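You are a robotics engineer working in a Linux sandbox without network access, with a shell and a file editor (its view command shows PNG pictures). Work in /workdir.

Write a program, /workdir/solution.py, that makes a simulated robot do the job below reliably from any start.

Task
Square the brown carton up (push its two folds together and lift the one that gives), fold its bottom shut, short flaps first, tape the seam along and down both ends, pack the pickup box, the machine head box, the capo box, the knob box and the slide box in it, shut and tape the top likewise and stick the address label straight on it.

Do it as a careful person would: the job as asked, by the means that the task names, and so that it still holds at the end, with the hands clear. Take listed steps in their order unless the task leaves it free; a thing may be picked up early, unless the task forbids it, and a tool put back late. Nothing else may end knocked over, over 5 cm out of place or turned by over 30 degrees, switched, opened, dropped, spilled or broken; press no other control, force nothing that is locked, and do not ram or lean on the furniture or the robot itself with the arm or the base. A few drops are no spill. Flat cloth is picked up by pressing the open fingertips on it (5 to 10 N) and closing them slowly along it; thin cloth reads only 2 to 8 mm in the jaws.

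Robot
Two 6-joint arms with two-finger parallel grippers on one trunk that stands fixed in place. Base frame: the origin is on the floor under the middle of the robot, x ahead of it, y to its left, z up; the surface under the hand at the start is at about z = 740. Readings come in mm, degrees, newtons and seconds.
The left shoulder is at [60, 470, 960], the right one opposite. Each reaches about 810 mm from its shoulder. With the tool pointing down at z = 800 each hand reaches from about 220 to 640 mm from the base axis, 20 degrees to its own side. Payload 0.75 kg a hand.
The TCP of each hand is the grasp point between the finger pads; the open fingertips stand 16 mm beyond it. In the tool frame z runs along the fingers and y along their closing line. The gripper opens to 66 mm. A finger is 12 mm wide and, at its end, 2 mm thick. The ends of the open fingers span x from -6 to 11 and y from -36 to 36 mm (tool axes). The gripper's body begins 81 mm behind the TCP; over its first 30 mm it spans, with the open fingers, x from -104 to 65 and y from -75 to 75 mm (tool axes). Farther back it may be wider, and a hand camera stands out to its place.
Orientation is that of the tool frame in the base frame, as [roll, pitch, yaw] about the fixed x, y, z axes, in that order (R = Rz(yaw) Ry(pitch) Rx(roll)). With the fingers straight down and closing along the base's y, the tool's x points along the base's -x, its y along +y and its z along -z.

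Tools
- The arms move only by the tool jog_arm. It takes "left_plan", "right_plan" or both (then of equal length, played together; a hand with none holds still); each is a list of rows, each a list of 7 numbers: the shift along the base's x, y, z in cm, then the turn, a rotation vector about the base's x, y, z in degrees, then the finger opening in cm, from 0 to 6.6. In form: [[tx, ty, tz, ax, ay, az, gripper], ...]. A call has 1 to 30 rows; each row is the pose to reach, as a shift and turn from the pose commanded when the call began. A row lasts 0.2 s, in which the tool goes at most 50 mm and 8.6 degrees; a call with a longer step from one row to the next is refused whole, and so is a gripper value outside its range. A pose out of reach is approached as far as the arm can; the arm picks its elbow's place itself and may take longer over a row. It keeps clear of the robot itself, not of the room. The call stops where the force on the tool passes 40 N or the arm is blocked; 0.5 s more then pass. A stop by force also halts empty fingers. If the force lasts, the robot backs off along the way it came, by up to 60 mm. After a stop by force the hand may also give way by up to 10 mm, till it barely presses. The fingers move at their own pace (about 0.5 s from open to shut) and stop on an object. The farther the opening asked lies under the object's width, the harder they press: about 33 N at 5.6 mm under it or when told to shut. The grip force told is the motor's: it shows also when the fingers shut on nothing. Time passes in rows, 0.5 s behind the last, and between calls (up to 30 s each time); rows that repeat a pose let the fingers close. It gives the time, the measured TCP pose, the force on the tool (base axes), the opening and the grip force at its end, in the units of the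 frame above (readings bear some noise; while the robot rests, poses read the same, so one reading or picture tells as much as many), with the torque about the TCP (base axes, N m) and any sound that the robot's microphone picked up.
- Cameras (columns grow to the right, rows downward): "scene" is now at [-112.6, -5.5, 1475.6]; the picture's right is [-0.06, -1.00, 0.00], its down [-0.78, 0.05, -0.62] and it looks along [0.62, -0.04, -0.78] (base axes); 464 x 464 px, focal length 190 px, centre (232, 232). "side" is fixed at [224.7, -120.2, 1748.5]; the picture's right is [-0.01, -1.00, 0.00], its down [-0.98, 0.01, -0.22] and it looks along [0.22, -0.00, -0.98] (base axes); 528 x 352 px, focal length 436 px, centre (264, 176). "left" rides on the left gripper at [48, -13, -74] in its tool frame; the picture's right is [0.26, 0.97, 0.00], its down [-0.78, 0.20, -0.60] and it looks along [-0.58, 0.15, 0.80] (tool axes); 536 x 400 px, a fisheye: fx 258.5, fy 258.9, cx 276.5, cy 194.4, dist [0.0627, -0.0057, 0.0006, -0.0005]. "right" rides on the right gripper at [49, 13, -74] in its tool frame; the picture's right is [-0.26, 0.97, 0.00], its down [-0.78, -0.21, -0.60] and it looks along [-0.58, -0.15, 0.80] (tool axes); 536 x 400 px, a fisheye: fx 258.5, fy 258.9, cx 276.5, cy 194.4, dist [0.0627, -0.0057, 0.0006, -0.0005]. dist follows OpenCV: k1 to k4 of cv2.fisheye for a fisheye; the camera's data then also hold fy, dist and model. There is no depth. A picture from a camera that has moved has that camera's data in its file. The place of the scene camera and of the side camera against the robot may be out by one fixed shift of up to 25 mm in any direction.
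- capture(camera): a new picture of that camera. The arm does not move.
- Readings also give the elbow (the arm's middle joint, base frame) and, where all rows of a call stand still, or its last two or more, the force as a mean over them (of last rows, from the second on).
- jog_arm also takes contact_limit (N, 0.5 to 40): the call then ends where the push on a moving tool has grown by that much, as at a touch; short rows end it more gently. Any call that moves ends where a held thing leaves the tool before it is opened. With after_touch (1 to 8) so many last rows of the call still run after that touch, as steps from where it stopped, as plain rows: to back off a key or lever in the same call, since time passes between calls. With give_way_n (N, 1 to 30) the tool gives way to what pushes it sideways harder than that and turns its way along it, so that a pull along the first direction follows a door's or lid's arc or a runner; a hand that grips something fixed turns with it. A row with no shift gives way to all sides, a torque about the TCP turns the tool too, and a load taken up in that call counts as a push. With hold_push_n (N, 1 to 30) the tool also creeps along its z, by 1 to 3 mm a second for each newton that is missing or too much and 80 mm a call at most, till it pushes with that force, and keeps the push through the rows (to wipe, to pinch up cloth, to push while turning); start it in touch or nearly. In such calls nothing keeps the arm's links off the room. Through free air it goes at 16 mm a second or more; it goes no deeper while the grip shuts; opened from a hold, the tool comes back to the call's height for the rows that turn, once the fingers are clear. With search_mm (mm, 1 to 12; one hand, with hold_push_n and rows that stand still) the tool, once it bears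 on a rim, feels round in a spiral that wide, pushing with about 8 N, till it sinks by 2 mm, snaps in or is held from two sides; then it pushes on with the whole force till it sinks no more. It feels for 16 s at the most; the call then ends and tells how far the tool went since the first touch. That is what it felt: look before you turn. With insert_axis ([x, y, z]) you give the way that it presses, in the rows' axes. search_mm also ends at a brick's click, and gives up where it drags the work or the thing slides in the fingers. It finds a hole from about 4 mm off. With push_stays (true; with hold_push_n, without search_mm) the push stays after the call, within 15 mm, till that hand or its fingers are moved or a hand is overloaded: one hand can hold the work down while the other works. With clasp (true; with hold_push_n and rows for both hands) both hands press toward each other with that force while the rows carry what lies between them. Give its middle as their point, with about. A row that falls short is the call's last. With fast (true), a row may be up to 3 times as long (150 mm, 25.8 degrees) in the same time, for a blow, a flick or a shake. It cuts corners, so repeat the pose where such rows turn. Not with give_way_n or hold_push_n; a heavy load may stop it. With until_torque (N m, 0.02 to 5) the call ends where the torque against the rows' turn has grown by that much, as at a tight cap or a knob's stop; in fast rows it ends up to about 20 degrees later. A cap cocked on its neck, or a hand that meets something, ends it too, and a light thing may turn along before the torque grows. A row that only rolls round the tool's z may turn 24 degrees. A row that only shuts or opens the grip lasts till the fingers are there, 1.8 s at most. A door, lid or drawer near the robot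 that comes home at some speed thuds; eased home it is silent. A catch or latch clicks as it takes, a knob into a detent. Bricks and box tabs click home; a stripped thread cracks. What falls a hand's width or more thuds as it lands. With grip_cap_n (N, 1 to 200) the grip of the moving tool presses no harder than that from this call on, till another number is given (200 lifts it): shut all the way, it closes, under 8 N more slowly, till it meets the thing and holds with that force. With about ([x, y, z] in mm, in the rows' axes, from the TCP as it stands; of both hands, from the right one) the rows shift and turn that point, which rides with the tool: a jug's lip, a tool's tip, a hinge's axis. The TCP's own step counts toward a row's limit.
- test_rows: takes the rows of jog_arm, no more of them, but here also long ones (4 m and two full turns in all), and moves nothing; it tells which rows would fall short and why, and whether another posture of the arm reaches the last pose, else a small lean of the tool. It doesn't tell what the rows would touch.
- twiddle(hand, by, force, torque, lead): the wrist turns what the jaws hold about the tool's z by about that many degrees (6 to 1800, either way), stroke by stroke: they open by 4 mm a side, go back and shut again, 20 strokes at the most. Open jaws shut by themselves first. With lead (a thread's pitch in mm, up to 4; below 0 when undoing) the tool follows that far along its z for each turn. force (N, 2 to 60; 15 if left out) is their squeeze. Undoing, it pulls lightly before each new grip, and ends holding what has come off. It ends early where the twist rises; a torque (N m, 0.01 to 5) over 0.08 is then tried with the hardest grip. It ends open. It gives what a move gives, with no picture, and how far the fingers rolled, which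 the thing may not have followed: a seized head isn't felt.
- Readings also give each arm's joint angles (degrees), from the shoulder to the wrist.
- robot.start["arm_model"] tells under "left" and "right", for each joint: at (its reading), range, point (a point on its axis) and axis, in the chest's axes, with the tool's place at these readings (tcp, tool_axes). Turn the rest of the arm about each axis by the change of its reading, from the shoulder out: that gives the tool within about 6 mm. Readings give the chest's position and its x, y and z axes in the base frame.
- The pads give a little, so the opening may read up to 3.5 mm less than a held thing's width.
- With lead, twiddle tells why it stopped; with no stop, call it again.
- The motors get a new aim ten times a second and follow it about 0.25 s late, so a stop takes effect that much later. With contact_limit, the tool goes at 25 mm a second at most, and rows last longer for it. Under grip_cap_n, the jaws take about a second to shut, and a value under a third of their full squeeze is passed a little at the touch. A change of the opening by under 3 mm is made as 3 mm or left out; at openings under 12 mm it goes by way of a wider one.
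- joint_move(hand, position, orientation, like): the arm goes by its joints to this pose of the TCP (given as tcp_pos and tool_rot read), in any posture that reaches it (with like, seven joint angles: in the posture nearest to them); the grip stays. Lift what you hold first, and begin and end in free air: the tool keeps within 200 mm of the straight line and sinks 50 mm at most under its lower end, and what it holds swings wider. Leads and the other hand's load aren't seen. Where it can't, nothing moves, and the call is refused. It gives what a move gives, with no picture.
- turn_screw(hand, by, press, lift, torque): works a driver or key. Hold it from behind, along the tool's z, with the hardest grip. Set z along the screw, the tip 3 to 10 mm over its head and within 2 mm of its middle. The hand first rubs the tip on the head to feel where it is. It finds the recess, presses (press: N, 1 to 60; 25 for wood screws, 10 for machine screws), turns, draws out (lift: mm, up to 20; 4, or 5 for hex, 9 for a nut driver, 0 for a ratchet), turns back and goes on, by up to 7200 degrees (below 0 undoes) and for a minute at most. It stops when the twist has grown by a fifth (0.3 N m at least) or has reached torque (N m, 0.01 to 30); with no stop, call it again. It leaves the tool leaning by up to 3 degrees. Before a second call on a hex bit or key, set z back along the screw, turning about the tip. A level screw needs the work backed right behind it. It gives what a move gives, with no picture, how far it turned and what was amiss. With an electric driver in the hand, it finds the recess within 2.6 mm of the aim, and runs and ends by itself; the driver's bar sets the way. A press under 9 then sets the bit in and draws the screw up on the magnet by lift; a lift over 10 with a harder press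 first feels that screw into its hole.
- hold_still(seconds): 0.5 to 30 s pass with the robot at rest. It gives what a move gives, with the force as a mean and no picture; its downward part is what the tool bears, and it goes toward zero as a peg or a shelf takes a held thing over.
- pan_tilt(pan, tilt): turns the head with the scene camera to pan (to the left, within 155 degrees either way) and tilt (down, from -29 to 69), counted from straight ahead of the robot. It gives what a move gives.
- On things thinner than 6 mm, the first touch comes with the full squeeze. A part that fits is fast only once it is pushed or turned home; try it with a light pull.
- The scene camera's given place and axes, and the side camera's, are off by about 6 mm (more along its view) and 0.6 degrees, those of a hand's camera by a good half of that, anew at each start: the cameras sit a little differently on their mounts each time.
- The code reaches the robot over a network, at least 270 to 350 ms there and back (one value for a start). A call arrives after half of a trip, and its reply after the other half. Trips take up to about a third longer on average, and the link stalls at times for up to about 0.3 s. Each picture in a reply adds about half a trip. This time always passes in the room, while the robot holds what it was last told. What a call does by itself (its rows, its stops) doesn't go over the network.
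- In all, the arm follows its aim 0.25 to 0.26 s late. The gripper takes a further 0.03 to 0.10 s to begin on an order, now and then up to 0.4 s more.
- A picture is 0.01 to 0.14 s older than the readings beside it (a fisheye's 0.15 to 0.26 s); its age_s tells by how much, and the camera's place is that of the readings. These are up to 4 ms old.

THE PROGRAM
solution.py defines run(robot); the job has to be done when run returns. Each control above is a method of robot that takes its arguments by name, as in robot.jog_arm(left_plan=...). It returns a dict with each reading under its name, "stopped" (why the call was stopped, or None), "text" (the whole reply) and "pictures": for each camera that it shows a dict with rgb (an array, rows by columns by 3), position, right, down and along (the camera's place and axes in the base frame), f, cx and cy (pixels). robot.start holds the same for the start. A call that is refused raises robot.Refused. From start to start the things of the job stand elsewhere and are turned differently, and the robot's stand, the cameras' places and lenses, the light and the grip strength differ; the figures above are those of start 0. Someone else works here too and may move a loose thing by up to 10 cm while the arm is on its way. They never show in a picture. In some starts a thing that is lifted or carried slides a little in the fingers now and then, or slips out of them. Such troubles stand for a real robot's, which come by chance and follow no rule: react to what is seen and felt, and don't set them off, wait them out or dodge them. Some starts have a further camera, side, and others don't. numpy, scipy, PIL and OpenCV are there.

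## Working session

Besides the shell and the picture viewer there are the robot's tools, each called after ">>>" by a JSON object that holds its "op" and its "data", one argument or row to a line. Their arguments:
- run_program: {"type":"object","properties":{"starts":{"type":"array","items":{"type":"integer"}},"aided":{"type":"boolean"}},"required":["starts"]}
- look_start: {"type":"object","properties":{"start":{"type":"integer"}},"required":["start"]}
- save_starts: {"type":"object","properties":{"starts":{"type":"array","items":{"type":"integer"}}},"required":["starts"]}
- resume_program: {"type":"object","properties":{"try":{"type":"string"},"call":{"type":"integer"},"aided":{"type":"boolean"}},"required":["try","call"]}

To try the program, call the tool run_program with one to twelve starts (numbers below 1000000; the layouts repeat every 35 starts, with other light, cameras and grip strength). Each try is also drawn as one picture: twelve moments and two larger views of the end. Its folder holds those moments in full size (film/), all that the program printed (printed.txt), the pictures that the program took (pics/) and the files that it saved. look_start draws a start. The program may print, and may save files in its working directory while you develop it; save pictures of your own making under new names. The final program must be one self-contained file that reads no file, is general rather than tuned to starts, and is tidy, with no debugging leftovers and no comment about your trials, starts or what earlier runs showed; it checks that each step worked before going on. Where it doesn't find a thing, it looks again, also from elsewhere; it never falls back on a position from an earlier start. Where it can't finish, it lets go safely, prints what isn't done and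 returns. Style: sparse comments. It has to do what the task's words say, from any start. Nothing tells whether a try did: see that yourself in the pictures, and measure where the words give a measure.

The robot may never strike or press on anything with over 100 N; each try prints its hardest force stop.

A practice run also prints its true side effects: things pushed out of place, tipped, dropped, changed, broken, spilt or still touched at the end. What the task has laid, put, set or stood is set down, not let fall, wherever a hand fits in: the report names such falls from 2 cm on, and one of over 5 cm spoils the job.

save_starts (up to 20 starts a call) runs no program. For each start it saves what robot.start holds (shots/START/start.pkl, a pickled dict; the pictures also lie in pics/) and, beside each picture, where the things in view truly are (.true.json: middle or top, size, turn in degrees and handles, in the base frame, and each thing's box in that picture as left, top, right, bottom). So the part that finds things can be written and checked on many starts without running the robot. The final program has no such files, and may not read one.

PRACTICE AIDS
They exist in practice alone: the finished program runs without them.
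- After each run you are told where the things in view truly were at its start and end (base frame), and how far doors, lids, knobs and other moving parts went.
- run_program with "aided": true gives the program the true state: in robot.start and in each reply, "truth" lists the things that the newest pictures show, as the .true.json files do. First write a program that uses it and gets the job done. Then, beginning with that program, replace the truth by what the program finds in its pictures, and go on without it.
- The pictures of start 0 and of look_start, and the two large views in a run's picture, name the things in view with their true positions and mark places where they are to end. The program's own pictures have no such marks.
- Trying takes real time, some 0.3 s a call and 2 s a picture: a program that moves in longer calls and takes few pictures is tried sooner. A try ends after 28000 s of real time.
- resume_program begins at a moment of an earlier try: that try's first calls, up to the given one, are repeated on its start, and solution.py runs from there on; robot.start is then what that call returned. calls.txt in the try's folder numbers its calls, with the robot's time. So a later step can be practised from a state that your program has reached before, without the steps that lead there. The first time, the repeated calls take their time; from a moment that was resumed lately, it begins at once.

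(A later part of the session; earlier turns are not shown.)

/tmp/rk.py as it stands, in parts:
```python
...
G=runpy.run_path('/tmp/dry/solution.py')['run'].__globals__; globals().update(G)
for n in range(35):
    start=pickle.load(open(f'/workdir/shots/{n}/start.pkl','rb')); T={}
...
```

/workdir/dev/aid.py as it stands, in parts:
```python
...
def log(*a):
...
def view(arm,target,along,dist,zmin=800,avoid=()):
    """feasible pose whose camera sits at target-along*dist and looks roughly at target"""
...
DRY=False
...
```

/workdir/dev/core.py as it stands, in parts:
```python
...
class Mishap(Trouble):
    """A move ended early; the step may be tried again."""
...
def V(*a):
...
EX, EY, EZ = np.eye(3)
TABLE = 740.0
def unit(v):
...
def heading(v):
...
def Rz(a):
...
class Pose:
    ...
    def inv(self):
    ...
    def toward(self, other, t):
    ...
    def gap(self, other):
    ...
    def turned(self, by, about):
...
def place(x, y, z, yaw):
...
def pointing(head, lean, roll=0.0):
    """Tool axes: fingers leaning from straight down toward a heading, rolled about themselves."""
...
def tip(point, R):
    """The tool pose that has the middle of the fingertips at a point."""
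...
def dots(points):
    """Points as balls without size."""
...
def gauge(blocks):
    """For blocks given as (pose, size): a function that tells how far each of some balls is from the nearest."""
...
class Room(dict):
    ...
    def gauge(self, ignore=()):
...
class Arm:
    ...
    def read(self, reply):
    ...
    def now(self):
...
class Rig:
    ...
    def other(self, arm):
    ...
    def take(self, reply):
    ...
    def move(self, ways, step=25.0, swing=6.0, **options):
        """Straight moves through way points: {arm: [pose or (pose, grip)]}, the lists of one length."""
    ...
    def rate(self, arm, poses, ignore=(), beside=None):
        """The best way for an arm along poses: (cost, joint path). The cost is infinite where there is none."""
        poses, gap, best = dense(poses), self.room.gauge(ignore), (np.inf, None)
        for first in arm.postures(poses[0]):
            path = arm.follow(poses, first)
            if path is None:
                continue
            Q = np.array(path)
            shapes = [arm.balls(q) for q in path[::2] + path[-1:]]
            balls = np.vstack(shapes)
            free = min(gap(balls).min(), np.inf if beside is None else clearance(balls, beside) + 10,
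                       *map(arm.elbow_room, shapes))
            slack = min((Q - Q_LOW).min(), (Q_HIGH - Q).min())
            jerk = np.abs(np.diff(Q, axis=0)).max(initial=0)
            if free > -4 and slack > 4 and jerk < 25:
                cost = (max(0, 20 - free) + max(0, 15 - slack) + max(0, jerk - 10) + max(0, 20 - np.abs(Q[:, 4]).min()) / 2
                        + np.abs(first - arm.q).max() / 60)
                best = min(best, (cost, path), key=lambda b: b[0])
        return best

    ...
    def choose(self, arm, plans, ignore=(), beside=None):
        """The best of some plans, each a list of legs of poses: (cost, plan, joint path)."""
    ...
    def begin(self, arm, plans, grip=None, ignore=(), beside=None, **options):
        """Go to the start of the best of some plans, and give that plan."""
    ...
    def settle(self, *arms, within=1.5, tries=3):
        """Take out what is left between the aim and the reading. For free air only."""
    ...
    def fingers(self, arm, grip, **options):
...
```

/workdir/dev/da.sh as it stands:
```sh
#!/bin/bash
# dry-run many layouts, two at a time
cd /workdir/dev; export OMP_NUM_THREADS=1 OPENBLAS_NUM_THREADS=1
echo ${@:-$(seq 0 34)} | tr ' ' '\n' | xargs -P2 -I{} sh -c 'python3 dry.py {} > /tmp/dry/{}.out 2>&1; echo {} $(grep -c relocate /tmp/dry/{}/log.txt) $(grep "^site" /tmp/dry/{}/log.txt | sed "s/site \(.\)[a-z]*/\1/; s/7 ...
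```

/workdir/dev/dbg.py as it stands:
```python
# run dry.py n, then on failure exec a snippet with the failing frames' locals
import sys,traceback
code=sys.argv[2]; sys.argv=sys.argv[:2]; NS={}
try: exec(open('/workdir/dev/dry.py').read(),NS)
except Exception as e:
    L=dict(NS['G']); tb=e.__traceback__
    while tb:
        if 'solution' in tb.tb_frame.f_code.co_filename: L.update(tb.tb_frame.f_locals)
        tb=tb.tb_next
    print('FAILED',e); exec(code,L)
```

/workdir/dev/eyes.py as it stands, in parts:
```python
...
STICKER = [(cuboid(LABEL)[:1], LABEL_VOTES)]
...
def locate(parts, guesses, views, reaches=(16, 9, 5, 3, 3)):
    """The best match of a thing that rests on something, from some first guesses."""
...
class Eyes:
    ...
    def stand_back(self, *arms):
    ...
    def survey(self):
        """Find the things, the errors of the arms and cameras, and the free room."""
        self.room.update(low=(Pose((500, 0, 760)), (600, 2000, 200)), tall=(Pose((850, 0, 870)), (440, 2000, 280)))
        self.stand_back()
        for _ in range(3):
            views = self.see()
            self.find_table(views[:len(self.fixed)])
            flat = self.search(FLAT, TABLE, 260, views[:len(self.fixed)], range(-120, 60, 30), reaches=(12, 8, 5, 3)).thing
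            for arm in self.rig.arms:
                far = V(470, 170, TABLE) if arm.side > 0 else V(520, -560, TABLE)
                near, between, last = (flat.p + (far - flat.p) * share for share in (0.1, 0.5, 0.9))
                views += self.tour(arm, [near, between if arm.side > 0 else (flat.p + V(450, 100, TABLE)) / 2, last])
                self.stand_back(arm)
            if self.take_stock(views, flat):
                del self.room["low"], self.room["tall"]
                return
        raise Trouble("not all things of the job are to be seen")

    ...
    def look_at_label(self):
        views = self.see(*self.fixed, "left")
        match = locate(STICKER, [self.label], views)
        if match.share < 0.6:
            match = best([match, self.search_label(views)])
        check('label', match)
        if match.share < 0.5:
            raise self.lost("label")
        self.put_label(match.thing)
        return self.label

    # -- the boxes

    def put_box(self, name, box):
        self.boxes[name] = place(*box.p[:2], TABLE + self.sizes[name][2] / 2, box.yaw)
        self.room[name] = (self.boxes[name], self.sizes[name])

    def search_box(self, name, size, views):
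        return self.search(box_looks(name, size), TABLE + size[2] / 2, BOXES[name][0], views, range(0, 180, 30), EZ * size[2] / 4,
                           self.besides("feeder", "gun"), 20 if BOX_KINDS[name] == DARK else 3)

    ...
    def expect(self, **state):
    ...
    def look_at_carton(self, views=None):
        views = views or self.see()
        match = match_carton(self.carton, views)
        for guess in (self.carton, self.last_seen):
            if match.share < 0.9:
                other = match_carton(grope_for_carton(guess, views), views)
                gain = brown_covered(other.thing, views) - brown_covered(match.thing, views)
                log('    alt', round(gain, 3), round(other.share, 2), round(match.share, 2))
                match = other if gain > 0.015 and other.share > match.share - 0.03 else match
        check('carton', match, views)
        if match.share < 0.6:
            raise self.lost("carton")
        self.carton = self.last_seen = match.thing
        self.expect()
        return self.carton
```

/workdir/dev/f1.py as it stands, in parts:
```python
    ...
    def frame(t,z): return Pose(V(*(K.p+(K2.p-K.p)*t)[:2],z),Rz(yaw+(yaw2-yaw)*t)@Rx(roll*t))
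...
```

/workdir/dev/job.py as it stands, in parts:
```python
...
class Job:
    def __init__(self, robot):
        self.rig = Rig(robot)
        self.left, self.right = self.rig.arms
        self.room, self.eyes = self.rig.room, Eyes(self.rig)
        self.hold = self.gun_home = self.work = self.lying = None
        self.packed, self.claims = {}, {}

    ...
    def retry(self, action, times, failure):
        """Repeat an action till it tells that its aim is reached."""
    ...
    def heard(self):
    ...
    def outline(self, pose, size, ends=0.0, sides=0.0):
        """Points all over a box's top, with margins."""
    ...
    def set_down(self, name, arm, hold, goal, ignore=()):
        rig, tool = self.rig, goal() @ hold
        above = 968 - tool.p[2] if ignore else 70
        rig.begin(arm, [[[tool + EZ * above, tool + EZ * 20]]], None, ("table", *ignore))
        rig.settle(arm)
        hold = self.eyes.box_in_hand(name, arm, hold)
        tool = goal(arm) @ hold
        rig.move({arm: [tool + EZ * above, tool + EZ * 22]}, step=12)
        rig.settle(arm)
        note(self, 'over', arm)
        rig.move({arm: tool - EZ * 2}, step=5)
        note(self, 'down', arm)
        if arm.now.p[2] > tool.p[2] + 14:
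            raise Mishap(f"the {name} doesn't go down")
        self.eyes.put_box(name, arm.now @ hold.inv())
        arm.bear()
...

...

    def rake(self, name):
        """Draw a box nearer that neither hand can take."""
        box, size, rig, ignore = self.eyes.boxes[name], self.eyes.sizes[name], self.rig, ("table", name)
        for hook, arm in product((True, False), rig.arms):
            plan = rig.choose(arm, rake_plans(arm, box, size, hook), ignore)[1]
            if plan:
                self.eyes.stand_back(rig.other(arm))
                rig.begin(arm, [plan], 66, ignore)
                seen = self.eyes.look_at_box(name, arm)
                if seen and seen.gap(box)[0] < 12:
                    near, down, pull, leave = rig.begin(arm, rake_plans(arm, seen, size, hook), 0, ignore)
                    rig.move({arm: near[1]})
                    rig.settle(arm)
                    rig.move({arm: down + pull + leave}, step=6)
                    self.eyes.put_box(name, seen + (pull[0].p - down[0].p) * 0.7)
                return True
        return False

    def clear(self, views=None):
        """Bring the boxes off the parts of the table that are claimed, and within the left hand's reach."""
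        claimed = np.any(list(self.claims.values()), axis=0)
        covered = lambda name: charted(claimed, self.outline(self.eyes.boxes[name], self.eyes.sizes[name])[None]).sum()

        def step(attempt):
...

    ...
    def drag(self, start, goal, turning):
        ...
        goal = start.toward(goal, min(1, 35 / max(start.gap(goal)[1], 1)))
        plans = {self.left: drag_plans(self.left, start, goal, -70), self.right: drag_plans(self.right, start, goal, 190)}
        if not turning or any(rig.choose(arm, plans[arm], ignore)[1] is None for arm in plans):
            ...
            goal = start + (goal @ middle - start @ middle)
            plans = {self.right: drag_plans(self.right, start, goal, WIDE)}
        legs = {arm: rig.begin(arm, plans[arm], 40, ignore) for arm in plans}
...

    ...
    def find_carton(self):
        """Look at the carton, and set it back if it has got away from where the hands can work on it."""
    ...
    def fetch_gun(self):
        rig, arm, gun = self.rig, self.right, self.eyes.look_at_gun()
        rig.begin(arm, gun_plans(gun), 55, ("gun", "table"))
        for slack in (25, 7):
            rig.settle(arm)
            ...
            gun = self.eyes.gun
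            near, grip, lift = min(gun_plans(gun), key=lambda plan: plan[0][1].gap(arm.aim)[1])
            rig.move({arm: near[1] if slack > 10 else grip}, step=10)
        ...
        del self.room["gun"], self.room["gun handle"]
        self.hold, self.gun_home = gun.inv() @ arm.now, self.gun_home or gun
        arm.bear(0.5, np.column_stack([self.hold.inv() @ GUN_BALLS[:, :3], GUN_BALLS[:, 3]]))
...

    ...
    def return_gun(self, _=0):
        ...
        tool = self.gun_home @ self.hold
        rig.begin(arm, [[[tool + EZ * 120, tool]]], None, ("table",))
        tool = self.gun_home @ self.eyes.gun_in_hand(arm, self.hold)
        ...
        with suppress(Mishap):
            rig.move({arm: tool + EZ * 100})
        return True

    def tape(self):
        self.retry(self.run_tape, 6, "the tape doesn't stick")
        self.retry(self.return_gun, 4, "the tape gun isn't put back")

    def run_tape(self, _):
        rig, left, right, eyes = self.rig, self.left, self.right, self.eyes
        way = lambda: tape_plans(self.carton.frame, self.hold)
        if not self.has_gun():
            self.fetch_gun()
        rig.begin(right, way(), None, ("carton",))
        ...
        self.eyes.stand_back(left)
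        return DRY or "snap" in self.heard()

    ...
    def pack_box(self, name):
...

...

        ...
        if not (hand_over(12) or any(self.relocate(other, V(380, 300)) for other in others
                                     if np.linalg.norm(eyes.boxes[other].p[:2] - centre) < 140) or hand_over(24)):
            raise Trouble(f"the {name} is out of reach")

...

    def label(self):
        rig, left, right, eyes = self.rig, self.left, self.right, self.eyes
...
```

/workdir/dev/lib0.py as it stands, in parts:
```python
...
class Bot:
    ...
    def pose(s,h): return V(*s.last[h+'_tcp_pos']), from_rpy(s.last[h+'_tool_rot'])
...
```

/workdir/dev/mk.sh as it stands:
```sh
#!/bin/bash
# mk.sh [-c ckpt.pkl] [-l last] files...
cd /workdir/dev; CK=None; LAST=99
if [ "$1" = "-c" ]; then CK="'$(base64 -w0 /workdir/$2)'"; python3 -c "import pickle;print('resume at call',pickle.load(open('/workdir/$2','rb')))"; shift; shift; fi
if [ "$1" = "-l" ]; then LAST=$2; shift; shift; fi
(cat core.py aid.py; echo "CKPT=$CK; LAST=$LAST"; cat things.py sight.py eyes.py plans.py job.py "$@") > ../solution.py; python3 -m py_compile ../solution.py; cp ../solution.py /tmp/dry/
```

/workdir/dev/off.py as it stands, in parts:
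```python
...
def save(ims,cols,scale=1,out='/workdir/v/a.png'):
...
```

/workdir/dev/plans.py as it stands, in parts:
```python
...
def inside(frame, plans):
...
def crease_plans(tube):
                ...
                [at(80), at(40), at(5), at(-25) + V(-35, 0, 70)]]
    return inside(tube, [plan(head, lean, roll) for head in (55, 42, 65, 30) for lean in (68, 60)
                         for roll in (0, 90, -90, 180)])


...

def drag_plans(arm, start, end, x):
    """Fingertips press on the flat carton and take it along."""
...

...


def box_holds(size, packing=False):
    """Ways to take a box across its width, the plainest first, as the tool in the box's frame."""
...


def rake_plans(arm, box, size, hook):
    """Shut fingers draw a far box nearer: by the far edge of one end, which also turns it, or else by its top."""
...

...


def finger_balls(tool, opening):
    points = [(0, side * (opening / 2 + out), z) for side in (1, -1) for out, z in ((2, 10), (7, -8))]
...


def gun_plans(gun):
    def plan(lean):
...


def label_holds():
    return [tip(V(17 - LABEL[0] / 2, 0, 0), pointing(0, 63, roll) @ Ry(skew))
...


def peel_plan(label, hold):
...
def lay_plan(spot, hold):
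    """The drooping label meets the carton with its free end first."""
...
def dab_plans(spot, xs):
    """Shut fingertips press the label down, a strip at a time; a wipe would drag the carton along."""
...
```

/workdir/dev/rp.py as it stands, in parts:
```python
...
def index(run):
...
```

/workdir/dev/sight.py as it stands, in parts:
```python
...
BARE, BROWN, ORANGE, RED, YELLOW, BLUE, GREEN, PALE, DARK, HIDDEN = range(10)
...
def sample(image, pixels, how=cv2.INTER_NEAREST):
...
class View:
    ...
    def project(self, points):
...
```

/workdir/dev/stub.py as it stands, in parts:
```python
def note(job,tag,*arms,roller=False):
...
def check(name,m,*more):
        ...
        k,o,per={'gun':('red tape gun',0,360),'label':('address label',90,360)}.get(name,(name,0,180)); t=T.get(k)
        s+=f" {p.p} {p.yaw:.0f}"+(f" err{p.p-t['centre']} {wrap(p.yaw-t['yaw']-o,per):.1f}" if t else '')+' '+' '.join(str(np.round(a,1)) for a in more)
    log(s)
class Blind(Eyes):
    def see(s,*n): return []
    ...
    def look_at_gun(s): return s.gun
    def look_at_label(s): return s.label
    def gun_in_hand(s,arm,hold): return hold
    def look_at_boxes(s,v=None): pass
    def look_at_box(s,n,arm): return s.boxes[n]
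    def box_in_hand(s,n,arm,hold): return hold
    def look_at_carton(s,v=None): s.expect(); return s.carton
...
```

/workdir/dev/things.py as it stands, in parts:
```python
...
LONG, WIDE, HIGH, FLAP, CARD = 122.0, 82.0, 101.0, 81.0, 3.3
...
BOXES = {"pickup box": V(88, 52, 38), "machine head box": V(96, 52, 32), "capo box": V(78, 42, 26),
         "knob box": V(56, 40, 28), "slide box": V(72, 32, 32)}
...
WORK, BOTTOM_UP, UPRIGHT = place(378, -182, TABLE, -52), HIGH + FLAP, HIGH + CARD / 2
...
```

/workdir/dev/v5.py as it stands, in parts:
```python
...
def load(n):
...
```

```bash
cd /workdir/dev; cat > /tmp/ed.py <<'E'
import sys
def sub(f,a,b,n=1):
    s=open('/workdir/dev/'+f).read()
    if s.count(a)<1: print('MISSING',f,a[:60]); return
    if s.count(a)>n: print('MANY',f,s.count(a),a[:60]); return
    open('/workdir/dev/'+f,'w').write(s.replace(a,b))
def between(f,a,z,b):
    s=open('/workdir/dev/'+f).read(); i=s.index(a); j=s.index(z,i+len(a)) if z else len(s)
    open('/workdir/dev/'+f,'w').write(s[:i]+b+s[j:])
E
cat > /tmp/e1.py <<'E'
exec(open('/tmp/ed.py').read())
between('plans.py','def rake_plans','def finger_balls','''def rake_plans(arm, box, size, hook, out):
    """Shut fingers draw a far box against a direction: by the far edge of one end, which also turns it, or by its top."""
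    x, y, _ = box.R.T @ out

    def plan(end, head, lean):
        R = pointing(heading(box.p - arm.shoulder) + head, lean)
        point = box @ V(end * (size[0] / 2 - 11), np.sign(y) * (size[1] / 2 if hook else 4), size[2] / 2)
        at = lambda ahead, z: tip(point + out * ahead + EZ * z, R)
        first, depth = (24, -8) if hook else (4, -5)
        return [[at(first, 75), at(first, 20)], [at(first, depth)], [at(first - 68, depth)], [at(first - 62, 70)]]
    ends = [end for end in (-np.sign(x), np.sign(x)) if end * x < 0.3]
    return [plan(end, head, lean) for end in ends for lean in (42, 47, 51, 35, 29, 23) for head in (0, 12, -12, 30)
            if abs(y) > 0.5 or not hook]


''')
between('plans.py','def gun_plans','def label_holds','''def over(tool, height, tilt):
    """A pose above another; a tilt on the way keeps the wrist from passing through its straight."""
    return tool.turned(unit(np.cross(EZ, tool.R[:, 2])) * tilt * height / 150, tool.p) + EZ * height


def gun_plans(gun):
    def plan(lean, tilt):
        tool = gun @ Pose((-52, -18.4, 0), pointing(0, lean, 180))
        return [[over(tool, 100, tilt), over(tool, 50, tilt)], [tool + EZ * 2], [over(tool, z, tilt) for z in (80, 150)]]
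    return [plan(lean, tilt) for tilt in (0, 20, -20) for lean in (48, 44, 53, 40)]


''')
between('plans.py','def drag_plans','def box_holds','''def drag_plans(arm, start, end, xs):
    """Fingertips press on the flat carton and take it along."""
    way = [start.toward(end, t) for t in (0.25, 0.5, 0.75, 1)]

    def plan(spot, head, lean, roll):
        R = pointing(heading((start @ spot + end @ spot) / 2 - arm.shoulder) + head, lean, roll)
        at = lambda frame, z: tip(frame @ spot + EZ * z, R)
        lag = 7 * unit(end @ spot - start @ spot + EZ * 1e-6)
        return [[at(start, 75), at(start, 15)], [at(start, -9)], [at(frame, -9) + lag for frame in way],
                [at(end, -6), at(end, 75)]]
    return [plan(V(x, y, 9), head, lean, roll) for y in (0, 40) for x in xs
            for lean in (8, 16, 24) for head in (0, 30, -30) for roll in (0, 180)]


''')
between('job.py','    def rake(','    def clear(','''    def rake(self, name):
        """Draw a box nearer that neither hand can take."""
        box, size, rig, ignore = self.eyes.boxes[name], self.eyes.sizes[name], self.rig, ("table", name)
        gaps = self.room.gauge(("table", *BOXES))
        for swerve, hook, arm in product((0, 30, -30, 55, -55), (True, False), rig.arms):
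            out = Rz(swerve) @ unit((box.p - arm.shoulder) * V(1, 1, 0))
            plan = (gaps(dots(self.outline(box - out * 55, size))).min() > 0
                    and rig.choose(arm, rake_plans(arm, box, size, hook, out), ignore)[1])
            if plan:
                log('rake', name, arm.name, swerve, hook)
                self.eyes.stand_back(rig.other(arm))
                rig.begin(arm, [plan], 66, ignore)
                seen = self.eyes.look_at_box(name, arm)
                if seen and seen.gap(box)[0] < 12:
                    near, down, pull, leave = rig.begin(arm, rake_plans(arm, seen, size, hook, out), 0, ignore)
                    rig.move({arm: near[1]})
                    rig.settle(arm)
                    rig.move({arm: down + pull + leave}, step=6)
                    self.eyes.put_box(name, seen - out * 48)
                return True
        return False

''')
sub('job.py','''drag_plans(self.left, start, goal, -70), self.right: drag_plans(self.right, start, goal, 190)}''',
'''drag_plans(self.left, start, goal, (-70, -105)), self.right: drag_plans(self.right, start, goal, (190, 150))}''')
sub('job.py','drag_plans(self.right, start, goal, WIDE)','drag_plans(self.right, start, goal, [WIDE])')
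sub('job.py','''        rig.begin(arm, gun_plans(gun), 55, ("gun", "table"))
''','''        plans = inside(gun.inv(), [rig.begin(arm, gun_plans(gun), 55, ("gun", "table"))])
''')
sub('job.py','''min(gun_plans(gun), key=lambda plan: plan[0][1].gap(arm.aim)[1])''','inside(gun, plans)[0]')
sub('job.py','''[[[tool + EZ * 120, tool]]], None''','''[[[over(tool, 120, tilt), tool + EZ * 25, tool]] for tilt in (0, 20, -20)], None''')
sub('job.py','''            rig.move({arm: tool + EZ * 100})''','''            rig.move({arm: tool + EZ * 60})''')
sub('job.py',''' or hand_over(24)):''','''
                or hand_over(24) or self.rake(name)):''')
E
python3 /tmp/e1.py; ./mk.sh stub.py; export OMP_NUM_THREADS=1 OPENBLAS_NUM_THREADS=1
sed -i 's/ok=\[round.*$/ok=[[round(min(99,J.rig.choose(a,rake_plans(a,b,BOXES[name],h,Rz(s)@unit((b.p-a.shoulder)*V(1,1,0))),("table",name))[0])) for s in (0,30,-30,55,-55)] for h in (1,0) for a in J.rig.arms[:1]]/; s/,ok, .*$/,ok)/; s/for n in range(35)/for n in (8,14,22,28,33)/' /tmp/rk.py; python3 /tmp/rk.py
```

```text
8 slide box [591. 120.] 82 feeder [560.8 247.2] 9 [[99, 15, 99, 7, 99], [99, 5, 99, 3, 99]]
14 slide box [616.  55.] 135 feeder [570.8 181.6] -10 [[99, 30, 99, 99, 99], [99, 18, 99, 20, 99]]
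22 slide box [611.  70.] -28 feeder [532.9 183.5] -6 [[99, 99, 99, 99, 99], [99, 24, 99, 26, 99]]
28 slide box [653. 108.] -142 feeder [472.  78.] 0 [[99, 99, 39, 99, 21], [38, 99, 9, 99, 8]]
33 slide box [600.  93.] -94 feeder [640.7 214.7] 11 [[99, 29, 99, 18, 99], [22, 11, 99, 9, 99]]
```

```bash
cd /workdir/dev; cat > /tmp/e2.py <<'E'
exec(open('/tmp/ed.py').read())
between('job.py','    def label(self):',None,'''    def label_spot(self, arm):
        return self.carton.frame @ place(0, -WIDE / 2, CARD / 2, 90 - 90 * arm.side)

    def label(self):
        self.retry(self.peel, 5, "the label isn't taken")
        self.retry(self.lay, 3, "the label isn't laid on")
        self.retry(self.smooth, 3, "the label isn't pressed down")

    def peel(self, attempt):
        rig, eyes = self.rig, self.eyes
        self.find_carton()
        label = eyes.look_at_label()

        def cost(arm, hold):
            return (rig.choose(arm, [peel_plan(label, hold)], ("feeder",))[0] + hold.gap(label_holds()[0])[0] - 3 * arm.side
                    + rig.choose(arm, [lay_plan(self.label_spot(arm), hold)], ("carton",))[0])
        arm, hold = self.sticker = min(product(rig.arms, label_holds()), key=lambda way: cost(*way))
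        rig.begin(arm, [peel_plan(label, hold)], 30, ("feeder",))
        rig.settle(arm)
        near, pinch, peel = rig.begin(arm, [peel_plan(eyes.look_at_label(), hold)], 30, ("feeder",))
        rig.move({arm: near[1]}, step=10)
        rig.settle(arm)
        rig.move({arm: pinch[0] + eyes.label.R[:, 0] * 2 * attempt}, step=8)
        rig.fingers(arm, 0)
        rig.move({arm: peel}, step=6)
        return not eyes.label_on_feeder()

    def lay(self, _):
        rig, (arm, hold) = self.rig, self.sticker
        other = rig.other(arm)
        rig.begin(arm, [lay_plan(self.label_spot(arm), hold)], None, ("carton",))
        self.eyes.look_at_carton()
        near, lay, leave = lay_plan(self.label_spot(arm), hold)
        rig.move({arm: near[1]})
        rig.settle(arm)
        rig.move({arm: lay}, step=6)
        note(self, 'laid', arm)
        near, dabs, _ = rig.begin(other, dab_plans(self.label_spot(arm), (46, 30, 14, 0)), 0, ("carton",))
        rig.move({other: near[1]})
        rig.settle(other)
        rig.move({other: dabs}, step=7)
        rig.fingers(arm, 14)
        rig.move({arm: leave}, step=5)
        rig.move({other: other.aim + EZ * 25})
        return True

    def smooth(self, attempt):
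        rig, arm = self.rig, self.sticker[0]
        other = rig.other(arm)
        self.eyes.stand_back(*[arm, other][:attempt + 1])
        self.eyes.look_at_carton()
        near, dabs, leave = rig.begin(other, dab_plans(self.label_spot(arm), (-7, -17, -28, -39, -50, 7, 22, 38, 52)), 0, ("carton",))
        rig.move({other: near[1:] + dabs + leave}, step=7)
        self.eyes.stand_back()
        return self.eyes.label_on_carton(self.label_spot(arm))
''')
sub('job.py','self.hold = self.gun_home = self.work = self.lying = None','self.hold = self.gun_home = self.sticker = self.work = self.lying = None')
between('job.py','    def tape(self):','    def run_tape','''    def tape(self):
        def step(_):
            self.retry(self.run_tape, 6, "the tape gun can't be run over the seam")
            self.retry(self.return_gun, 4, "the tape gun isn't put back")
            self.eyes.stand_back()
            return self.eyes.seam_taped()
        self.retry(step, 3, "the tape doesn't stick")

''')
sub('job.py','''        return DRY or "snap" in self.heard()''','''        return True''')
sub('eyes.py','''    # -- the boxes
''','''    def label_on_feeder(self):
        match = locate(STICKER, [self.label], self.see(), (5, 3, 3))
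        check('label', match, 0)
        return match.share > 0.6 and match.met > 15

    def label_on_carton(self, spot):
        match = locate(STICKER, [spot], self.see())
        check('label', match, (spot.inv() @ match.thing).p, (spot.inv() @ match.thing).yaw)
        return match.share > 0.5

    # -- the boxes
''')
sub('eyes.py','''        self.carton = self.last_seen = match.thing
        self.expect()
        return self.carton''','''        self.carton = self.last_seen = match.thing
        self.expect()
        return self.carton

    def seam_taped(self):
        """Whether the flaps lie shut, and tape shows along the seam and on both end walls."""
        views = self.see()
        carton = self.look_at_carton(views)
        strips = [(EZ, [(x + dx, y, 2) for dx in range(-20, 21, 5) for y in (-12, 12)]) for x in (-95, -45, 0, 45, 95)]
        strips += [(EX * end, [(end * (LONG + 2), y, z) for y in range(-14, 15, 4) for z in (-12, -17, -22)]) for end in (1, -1)]

        def shown(normal, points):
            points = carton.frame @ np.array(points, float)
            return max((np.mean(sample(view.kind, view.project(points[None])) == ORANGE) for view in views
                        if unit(view.pose.p - points[0]) @ carton.frame.R @ normal > 0.25), default=1)
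        shares = [shown(*strip) for strip in strips]
        log('TAPE', np.round(shares, 2).tolist(), carton.flaps)
        return carton.flaps[2:].min() > 75''')
sub('stub.py','''    def look_at_label(s): return s.label
''','''    def look_at_label(s): return s.label
    def label_on_feeder(s): return False
    def label_on_carton(s,p): return True
    def seam_taped(s): return True
''')
sub('stub.py',"+' '+' '.join(str(np.round(a,1)) for a in more)","+' '+' '.join(str(np.round(a,1)) for a in more)")
sub('eyes.py','''        views = self.see(*self.fixed, "left")
        match = locate(STICKER''','''        views = self.see()
        match = locate(STICKER''')
E
python3 /tmp/e2.py; ./mk.sh stub.py; ./da.sh $(seq 0 17)
```

```text
0 11 s 16 [ 378 -182 ] -52 127 l 17 [ 452 -170 ] -66 66 f 41 [ 390 -205 ] -96 55 dry ok, clock 1332
1 10 s 16 [ 378 -182 ] -52 178 l 11 [ 452 -170 ] -66 132 f 30 [ 410 -130 ] -96 39 dry ok, clock 1286
2 4 s 16 [ 378 -182 ] -52 82 l 18 [ 452 -170 ] -66 72 f 40 [370 20 ] -96 83 6 trying again: the right arm can't work at [ 370. -492. 919.] Trouble: the tape gun can't be run over the seam
3 10 s 15 [ 378 -182 ] -52 80 l 25 [ 437 -170 ] -59 39 f 48 [ 370 -235 ] -96 30 dry ok, clock 1275
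4 9 s 16 [ 378 -182 ] -52 180 l 12 [ 452 -170 ] -66 135 f 29 [ 410 -130 ] -96 68 dry ok, clock 1253
5 12 s 16 [ 378 -182 ] -52 112 l 16 [ 452 -170 ] -66 55 f 35 [ 410 -190 ] -96 34 dry ok, clock 1353
6 12 s 17 [ 378 -182 ] -52 142 l 12 [ 452 -170 ] -66 90 f 34 [ 450 -205 ] -88 38 dry ok, clock 1374
7 10 s 16 [ 378 -182 ] -52 172 l 14 [ 452 -170 ] -66 122 f 27 [ 450 -130 ] -76 33 dry ok, clock 1310
8 5 s 16 [ 366 -182 ] -52 148 l 11 [ 452 -170 ] -66 134 f 30 [410 -10 ] -88 62 6 trying again: the right arm can't work at [ 527. -481. 919.] Trouble: the tape gun can't be run over the seam
9 11 s 16 [ 378 -182 ] -52 146 l 11 [ 452 -170 ] -66 95 f 34 [ 410 -175 ] -96 35 dry ok, clock 1307
11 9 s 16 [ 378 -182 ] -52 194 l 11 [ 452 -170 ] -66 162 f 27 [ 410 -145 ] -96 37 dry ok, clock 1279
10 11 s 15 [ 378 -182 ] -52 144 l 10 [ 452 -170 ] -66 85 f 30 [ 450 -205 ] -88 59 dry ok, clock 1277
12 8 s 15 [ 378 -182 ] -52 142 l 11 [ 452 -170 ] -66 137 f 34 [370 -70 ] -96 89 dry ok, clock 1248
13 10 s 15 [ 378 -182 ] -52 180 l 11 [ 452 -170 ] -66 133 f 30 [ 410 -130 ] -96 53 dry ok, clock 1314
14 9 s 16 [ 366 -182 ] -52 153 l 14 [ 452 -170 ] -66 133 f 39 [370 -10 ] -96 29 dry ok, clock 1271
15 11 s 16 [ 378 -182 ] -52 164 l 16 [ 452 -170 ] -66 116 f 30 [ 410 -130 ] -90 62 dry ok, clock 1295
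16 7 s 16 [ 378 -182 ] -52 107 l 17 [ 452 -170 ] -66 45 f 48 [ 370 -175 ] -96 29 dry ok, clock 1246
17 10 s 15 [ 378 -182 ] -52 112 l 16 [ 452 -170 ] -66 55 f 35 [ 410 -190 ] -96 34 dry ok, clock 1299
```

```bash
cd /workdir/dev; ./da.sh $(seq 18 34)
```

```text
18 24 s 15 [ 366 -182 ] -52 127 l 20 [ 452 -170 ] -66 72 f 57 [ 350 -100 ] -96 21 Trouble: the boxes are in the carton's way
19 8 s 16 [ 366 -182 ] -52 189 l 16 [ 452 -170 ] -66 164 f 29 [ 390 -145 ] -96 60 dry ok, clock 1206
20 10 s 16 [ 378 -182 ] -52 191 l 11 [ 452 -170 ] -66 168 f 22 [450 -70 ] -96 82 dry ok, clock 1288
21 10 s 17 [ 366 -182 ] -52 130 l 11 [ 452 -170 ] -66 121 f 31 [390 -10 ] -96 30 dry ok, clock 1280
23 10 s 16 [ 366 -182 ] -52 172 l 11 [ 452 -170 ] -66 141 f 31 [390 -70 ] -96 37 dry ok, clock 1318
22 9 s 18 [ 378 -182 ] -52 182 l 16 [ 452 -170 ] -66 167 f 35 [ 370 -115 ] -96 78 dry ok, clock 1319
24 10 s 17 [ 366 -182 ] -52 106 l 12 [ 452 -170 ] -66 90 f 74 [350 -25 ] -96 33 dry ok, clock 1349
25 8 s 17 [ 378 -182 ] -52 147 l 16 [ 452 -170 ] -66 120 f 43 [ 350 -145 ] -96 88 dry ok, clock 1249
26 13 s 16 [ 378 -182 ] -52 42 l 33 [ 422 -200 ] -59 31 f 79 [ 350 -265 ] -96 13 1 trying again: the left arm can't work at [236. -69. 896.] dry ok, clock 1353
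27 8 s 16 [ 378 -182 ] -52 168 l 16 [ 452 -170 ] -66 147 f 30 [ 370 -130 ] -96 71 dry ok, clock 1237
28 7 s 17 [ 366 -182 ] -52 71 l 31 [ 452 -170 ] -66 55 f 88 [ 350 -205 ] -96 40 dry ok, clock 1224
29 24 s 15 [ 378 -182 ] -52 142 l 16 [ 452 -170 ] -66 105 f 42 [ 350 -160 ] -96 82 Trouble: the boxes are in the carton's way
30 9 s 15 [ 378 -182 ] -52 59 l 31 [ 452 -170 ] -66 28 f 72 [ 350 -265 ] -96 33 1 trying again: the left arm can't work at [226. -73. 896.] dry ok, clock 1245
31 12 s 16 [ 366 -182 ] -52 108 l 10 [ 452 -170 ] -66 56 f 60 [ 350 -160 ] -100 15 5 trying again: the left arm can't work at [418. -82. 952.] Trouble: the label isn't taken
32 10 s 16 [ 378 -182 ] -52 168 l 16 [ 452 -170 ] -66 147 f 35 [ 370 -130 ] -98 79 dry ok, clock 1324
33 10 s 16 [ 378 -182 ] -52 83 l 18 [ 452 -170 ] -66 74 f 43 [390 5 ] -96 23 dry ok, clock 1292
34 24 s 16 [ 378 -182 ] -52 107 l 24 [ 452 -185 ] -66 97 f 70 [ 350 -190 ] -96 67 Trouble: the boxes are in the carton's way
```

```bash
cd /workdir/dev; export OMP_NUM_THREADS=1 OPENBLAS_NUM_THREADS=1; for n in 18 29 34; do grep "relocate\|in the way" /tmp/dry/$n/log.txt | tail -4 | cut -c1-150; done; grep -h WHY /tmp/dry/{2,8,26,30}/log.txt | uniq | cut -c1-150; (python3 dbg.py 31 "
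eyes=job.eyes; rig=job.rig; self=job
for a in rig.arms:
  for h in label_holds()[::2]: print(a.name,explain(rig,a,[peel_plan(eyes.label,h)],('feeder',)),'|',explain(rig,a,[lay_plan(job.label_spot(a),h)],('carton',)))" 2>&1 | tail -10) ; python3 dbg.py 8 "
a=job.right
for p in gun_plans(job.eyes.gun)[::4]: print([np.round(a.postures(q)) for q in sum(p,[])[::2]])" 2>&1 | tail -12
```

```text
in the way ['capo box', 'pickup box', 'knob box', 'slide box'] [('capo box', array([568.,  -8., 753.]), -5), ('knob box', array([441., -38., 754.]), 3
relocate pickup box left [343.6  63.  759. ] [465. 220. 759.] 150.0
in the way ['capo box', 'pickup box', 'knob box', 'slide box'] [('capo box', array([568.,  -8., 753.]), -5), ('knob box', array([441., -38., 754.]), 3
relocate pickup box left [343.7  63.  759. ] [465. 220. 759.] 150.0
in the way ['machine head box', 'slide box', 'pickup box'] [('machine head box', array([537.,   5., 756.]), -174), ('slide box', array([ 544., -121., 
relocate pickup box left [419.8  49.1 759. ] [450. 265. 759.] 0.0
in the way ['machine head box', 'slide box', 'pickup box'] [('machine head box', array([537.,   5., 756.]), -174), ('slide box', array([ 544., -121., 
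relocate pickup box left [419.9  49.1 759. ] [450. 265. 759.] 0.0
in the way ['pickup box'] []
relocate pickup box left [421.8   2.6 759. ] [450. 250. 759.] 90.0
in the way ['pickup box'] []
relocate pickup box left [421.9   2.6 759. ] [450. 250. 759.] 90.0
WHY elbow-5 jerk-7 jerk-10 elbow-13 jerk-15 elbow-20 elbow-27 elbow-33 follow9/12 follow2/12 follow1/12
WHY follow1/12 limits
WHY stand-5 stand-23 stand-25 stand-26 stand-31 stand-38 stand-45 stand-46 stand-48 follow9/21 stand-68
WHY stand-15 stand-16 stand-31 stand-32 stand-37 stand-45 stand-46 stand-48 follow8/21 stand-57 stand-68
left far | jerk10
left far | stand3
left follow5/16 | follow4/14
left far | far
left carton-35 | jerk11
right carton-47 | q413
right carton-54 | q40
right carton-40 | jerk18
right carton-53 | follow12/14
right carton-35 | jerk17
trying again: the right arm can't work at [ 527. -481.  919.]
trying again: the right arm can't work at [ 527. -481.  919.]
trying again: the right arm can't work at [ 527. -481.  919.]
trying again: the right arm can't work at [ 527. -481.  919.]
trying again: the right arm can't work at [ 527. -481.  919.]
trying again: the right arm can't work at [ 527. -481.  919.]
FAILED the tape gun can't be run over the seam
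[array([], dtype=float64), array([], dtype=float64), array([[  -2.,    7.,  125.,   48.,    1.,  132.],
       [  -2.,    7.,  125., -132.,   -1.,  -48.]])]
[array([], dtype=float64), array([], dtype=float64), array([], dtype=float64)]
[array([], dtype=float64), array([], dtype=float64), array([], dtype=float64)]
```

```bash
cd /workdir/dev; grep -h "CARRY\|WHY" /tmp/dry/{18,29,34}/log.txt | sort | uniq -c | cut -c1-150; cat > /tmp/e3.py <<'E'
exec(open('/tmp/ed.py').read())
between('plans.py','def gun_plans','def label_holds','''def gun_plans(gun):
    """Where the wrist can't roll as far as the handle asks, the fingers take it askew and turn it."""
    def plan(lean, tilt, skew):
        tool = gun @ Pose((-52, -18.4, 0), pointing(skew, lean, 180))
        return [[over(tool, 100, tilt), over(tool, 50, tilt)], [tool + EZ * 2], [over(tool, z, tilt) for z in (80, 150)]]
    return [plan(lean, tilt, skew) for skew in (0, 8, -8) for tilt in (0, 20, -20) for lean in (48, 44, 53, 40)]


''')
sub('job.py','''        self.hold, self.gun_home = gun.inv()''','''        gun = gun.turned(EZ * (heading(grip[0].R[:, 2]) - gun.yaw), arm.now.p)
        self.hold, self.gun_home = gun.inv()''')
sub('core.py','''cost = (max(0, 20 - free) + max(0, 15 - slack) + max(0, jerk - 10) + max(0, 20 - np.abs(Q[:, 4]).min()) / 2
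                        + np.abs(first - arm.q).max() / 60)''','''cost = (max(0, 20 - free, 26 - 3 * free) + max(0, 15 - slack) + max(0, jerk - 10)
                        + max(0, 20 - np.abs(Q[:, 4]).min()) / 2 + np.abs(first - arm.q).max() / 60)''')
sub('job.py','''key=lambda way: cost(*way))
''','''key=lambda way: cost(*way))
        if cost(arm, hold) == np.inf:
            self.work = self.work - EY * 45
            raise Mishap("the carton is in the way to the label")
''')
sub('job.py','self.retry(self.peel, 5,','self.retry(self.peel, 6,')
sub('job.py','''[[[tool + EZ * above, tool + EZ * 20]]], None, ("table", *ignore))''','''[[[tool + EZ * above, tool + EZ * 20]]], None, ("table", *BOXES, *ignore))''')
E
python3 /tmp/e3.py; ./mk.sh stub.py; ./da.sh 2 8 18 29 34 26 30 31
```

```text
     66 CARRY the left arm can't work at [450. 252. 797.] 52.0
     69 CARRY the left arm can't work at [450. 265. 797.] 52.0
     69 CARRY the left arm can't work at [465. 220. 797.] 52.0
     69 WHY capo box-12
     66 WHY capo box-6
     69 WHY machine head box-5
2 9 s 16 [ 378 -182 ] -52 82 l 18 [ 452 -170 ] -66 72 f 40 [370 20 ] -96 83 dry ok, clock 1285
8 10 s 16 [ 366 -182 ] -52 148 l 11 [ 452 -170 ] -66 134 f 30 [410 -10 ] -88 62 dry ok, clock 1291
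18 13 s 15 [ 366 -182 ] -52 127 l 20 [ 452 -170 ] -66 72 f 57 [ 350 -100 ] -96 21 dry ok, clock 1379
29 11 s 15 [ 378 -182 ] -52 142 l 16 [ 452 -170 ] -66 105 f 42 [ 350 -160 ] -96 82 dry ok, clock 1306
34 10 s 16 [ 378 -182 ] -52 107 l 24 [ 452 -185 ] -66 97 f 82 [ 350 -190 ] -96 67 dry ok, clock 1329
26 13 s 16 [ 378 -182 ] -52 42 l 33 [ 422 -200 ] -59 31 f 79 [ 350 -265 ] -96 13 1 trying again: the left arm can't work at [236. -69. 896.] dry ok, clock 1336
30 9 s 15 [ 378 -182 ] -52 59 l 33 [ 452 -170 ] -66 28 f 72 [ 350 -265 ] -96 33 1 trying again: the left arm can't work at [226. -73. 896.] dry ok, clock 1248
31 12 s 16 [ 366 -182 ] -52 108 l 10 [ 452 -170 ] -66 56 f 60 [ 350 -160 ] -100 15 2 trying again: the carton is in the way to the label 3 trying again: the left arm can't work at [ 333. -289. 928.] Trouble: the label isn't laid on
```

```bash
cd /workdir/dev; export OMP_NUM_THREADS=1 OPENBLAS_NUM_THREADS=1; grep -h "WHY" /tmp/dry/31/log.txt | uniq | cut -c1-100; grep -B3 "WHY" /tmp/dry/26/log.txt | cut -c1-100; cat > /tmp/lab2.py <<'E'
exec(open('/tmp/rk.py').read().split('for n in')[0])
n=31
exec('\n'.join(l[4:] for l in open('/tmp/rk.py').read().split('\n')[3:9]))
for b in list(J.eyes.boxes): del J.room[b]
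rig=J.rig; L=J.eyes.label
for d in [(0,0,0),(0,-45,0),(0,-90,0),(30,-45,0),(30,-60,-10),(0,-45,-15),(0,-30,15),(40,-90,0),(-30,-45,0)]:
    J.eyes.expect(frame=place(366+d[0],-182+d[1],TABLE+UPRIGHT,-52+d[2]),standing=True,floored=True,skew=90,flaps=[90]*4)
    print(d,[[ (round(min(99,rig.choose(a,[peel_plan(L,h)],('feeder',))[0])),round(min(99,rig.choose(a,[lay_plan(J.label_spot(a),h)],('carton',))[0]))) for h in label_holds() if rig.choose(a,[peel_plan(L,h)],('feeder',))[0]<99] for a in rig.arms])
E
python3 /tmp/lab2.py
```

```text
WHY far
begin right 0.8 [0] 6 [-40.3  15.4 113.9  38.7  92.7 -53.8]
cradled #134 l e[0.3 0.2 0.4] F[ 0.6  0.3 -0.9] w52 r e[ 0.  -0.1 -0. ] F[-0.2 -0.8  0.2] w45  | bbf
begin left inf None 32 None
WHY stand-5 stand-23 stand-25 stand-26 stand-31 stand-38 stand-45 stand-46 stand-48 follow9/21 stand
(0, 0, 0) [[], []]
(0, -45, 0) [[(37, 5), (36, 6)], [(39, 2), (40, 1)]]
(0, -90, 0) [[(6, 99), (5, 99)], [(8, 2), (8, 1), (8, 2), (9, 1)]]
(30, -45, 0) [[(19, 8), (18, 9)], [(21, 2), (22, 1)]]
(30, -60, -10) [[(14, 99), (10, 99)], [(18, 2), (18, 1), (16, 2), (14, 1)]]
(0, -45, -15) [[(19, 7), (18, 8)], [(21, 2), (22, 1)]]
(0, -30, 15) [[(41, 99), (40, 99)], [(43, 2), (44, 1)]]
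(40, -90, 0) [[(6, 99), (5, 99)], [(35, 6), (35, 7), (1, 2), (11, 1), (8, 2), (9, 1)]]
(-30, -45, 0) [[(37, 8), (36, 9)], [(39, 2), (40, 1)]]
```

```bash
cd /workdir/dev; cat > /tmp/e4.py <<'E'
exec(open('/tmp/ed.py').read())
sub('plans.py','''for head in (55, 42, 65, 30) for lean in (68, 60)
                         for roll in (0, 90, -90, 180)])''','''for lean in (68, 60, 54) for head in (55, 42, 65, 30)
                         for roll in (0, 90, -90, 180)])''')
sub('job.py','self.work = self.work - EY * 45','self.work = place(*(self.work.p + V(20, -30, 0)), self.work.yaw - 10)')
between('job.py','        def cost(arm, hold):','        arm, hold = self.sticker','''        def cost(arm, hold):
            spot = self.label_spot(arm)
            return (rig.choose(arm, [peel_plan(label, hold)], ("feeder",))[0] + hold.gap(label_holds()[0])[0] - 3 * arm.side
                    + rig.choose(arm, [lay_plan(spot, hold)], ("carton",))[0] + dabbing[arm])
''')
sub('job.py','''        label = eyes.look_at_label()
''','''        label = eyes.look_at_label()
        dabbing = {arm: rig.choose(rig.other(arm), dab_plans(self.label_spot(arm), (52, -50)), ("carton",))[0] for arm in rig.arms}
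''')
E
python3 /tmp/e4.py; ./mk.sh stub.py; ./da.sh 26 30 31 0
```

```text
30 9 s 15 [ 378 -182 ] -52 59 l 33 [ 452 -170 ] -66 28 f 72 [ 350 -265 ] -96 33 1 trying again: the left arm can't work at [226. -73. 896.] dry ok, clock 1248
26 13 s 16 [ 378 -182 ] -52 42 l 33 [ 422 -200 ] -59 31 f 79 [ 350 -265 ] -96 13 1 trying again: the left arm can't work at [236. -69. 896.] dry ok, clock 1336
31 12 s 16 [ 366 -182 ] -52 108 l 10 [ 452 -170 ] -66 56 f 60 [ 350 -160 ] -100 15 4 trying again: the carton is in the way to the label 2 trying again: the left arm can't work at [ 453. -114. 838.] Trouble: the label isn't taken
0 11 s 16 [ 378 -182 ] -52 127 l 17 [ 452 -170 ] -66 66 f 41 [ 390 -205 ] -96 55 dry ok, clock 1323
```

```bash
cd /workdir; ls runs/072_start20 runs/072_start20/film | head -40 | tr '\n' ' '; python3 -c "
from PIL import Image
import glob
f=sorted(glob.glob('runs/072_start20/film/*'))
a=Image.open(f[3]).convert('RGB'); b=Image.open('shots/26/pics/000_side.png').convert('RGB'); print(a.size)
a=a.resize((int(a.size[0]*420/a.size[1]),420))
m=Image.new('RGB',(a.size[0]+528,420)); m.paste(a,(0,0)); m.paste(b,(a.size[0],0)); m.save('v/a.png')"
```

```text
runs/072_start20: calls.txt ck_1.pkl ck_10.pkl ck_2.pkl ck_3.pkl ck_4.pkl ck_5.pkl ck_6.pkl ck_7.pkl ck_8.pkl ck_9.pkl film film.png log.txt pics printed.txt solution.py  runs/072_start20/film: 00_0s.png 01_509s.png 02_913s.png 03_1097s.png 04_1192s.png 05_1290s.png 06_1396s.png 07_1431s.png 08_1474s.png 09_1540s.png 10_1650s.png 11_1748s.png (640, 400)
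```

View /workdir/v/a.png

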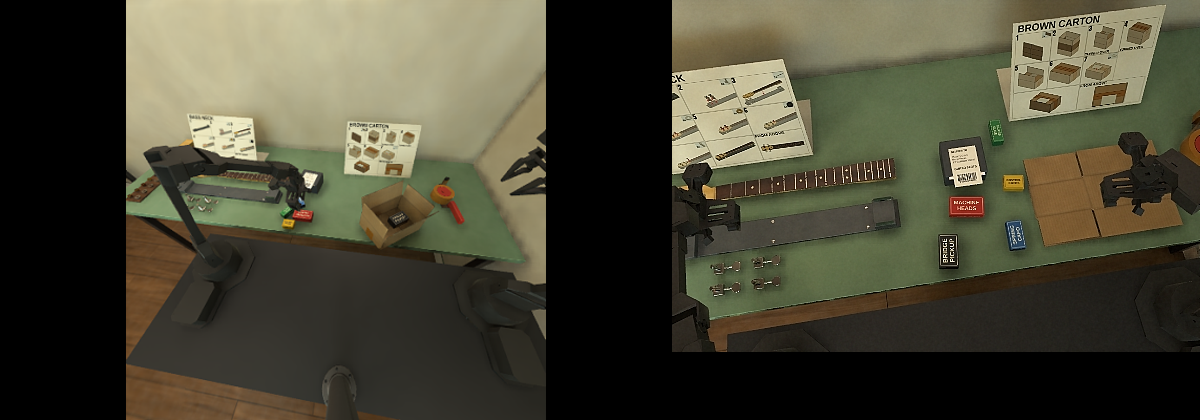

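```bash
cd /workdir; python3 -c "
import pickle,numpy as np,cv2
from PIL import Image
s=pickle.load(open('shots/26/start.pkl','rb'))
out=[]
for c in ('scene','side'):
    p=s['pictures'][c]; im=np.clip(p['rgb']*1.8,0,255).astype(np.uint8).copy(); R=np.stack([p['right'],p['down'],p['along']],1)
    im=cv2.resize(im,None,fx=2,fy=2)
    for (x,z),col in (((170,830),(255,0,0)),((170,790),(0,255,0)),((150,830),(0,128,255))):
        for y in range(-300,301,60):
            X=(np.array([x,y,z])-p['position'])@R; u=(X[:2]/X[2]*p['f']+[p['cx'],p['cy']])*2; cv2.circle(im,tuple(u.astype(int).tolist()),2,col,-1)
    out.append(im[380:640,200:760] if c=='scene' else im[444:704,250:810])
Image.fromarray(np.hstack(out)).save('v/a.png')"
```

```text
(no output)
```

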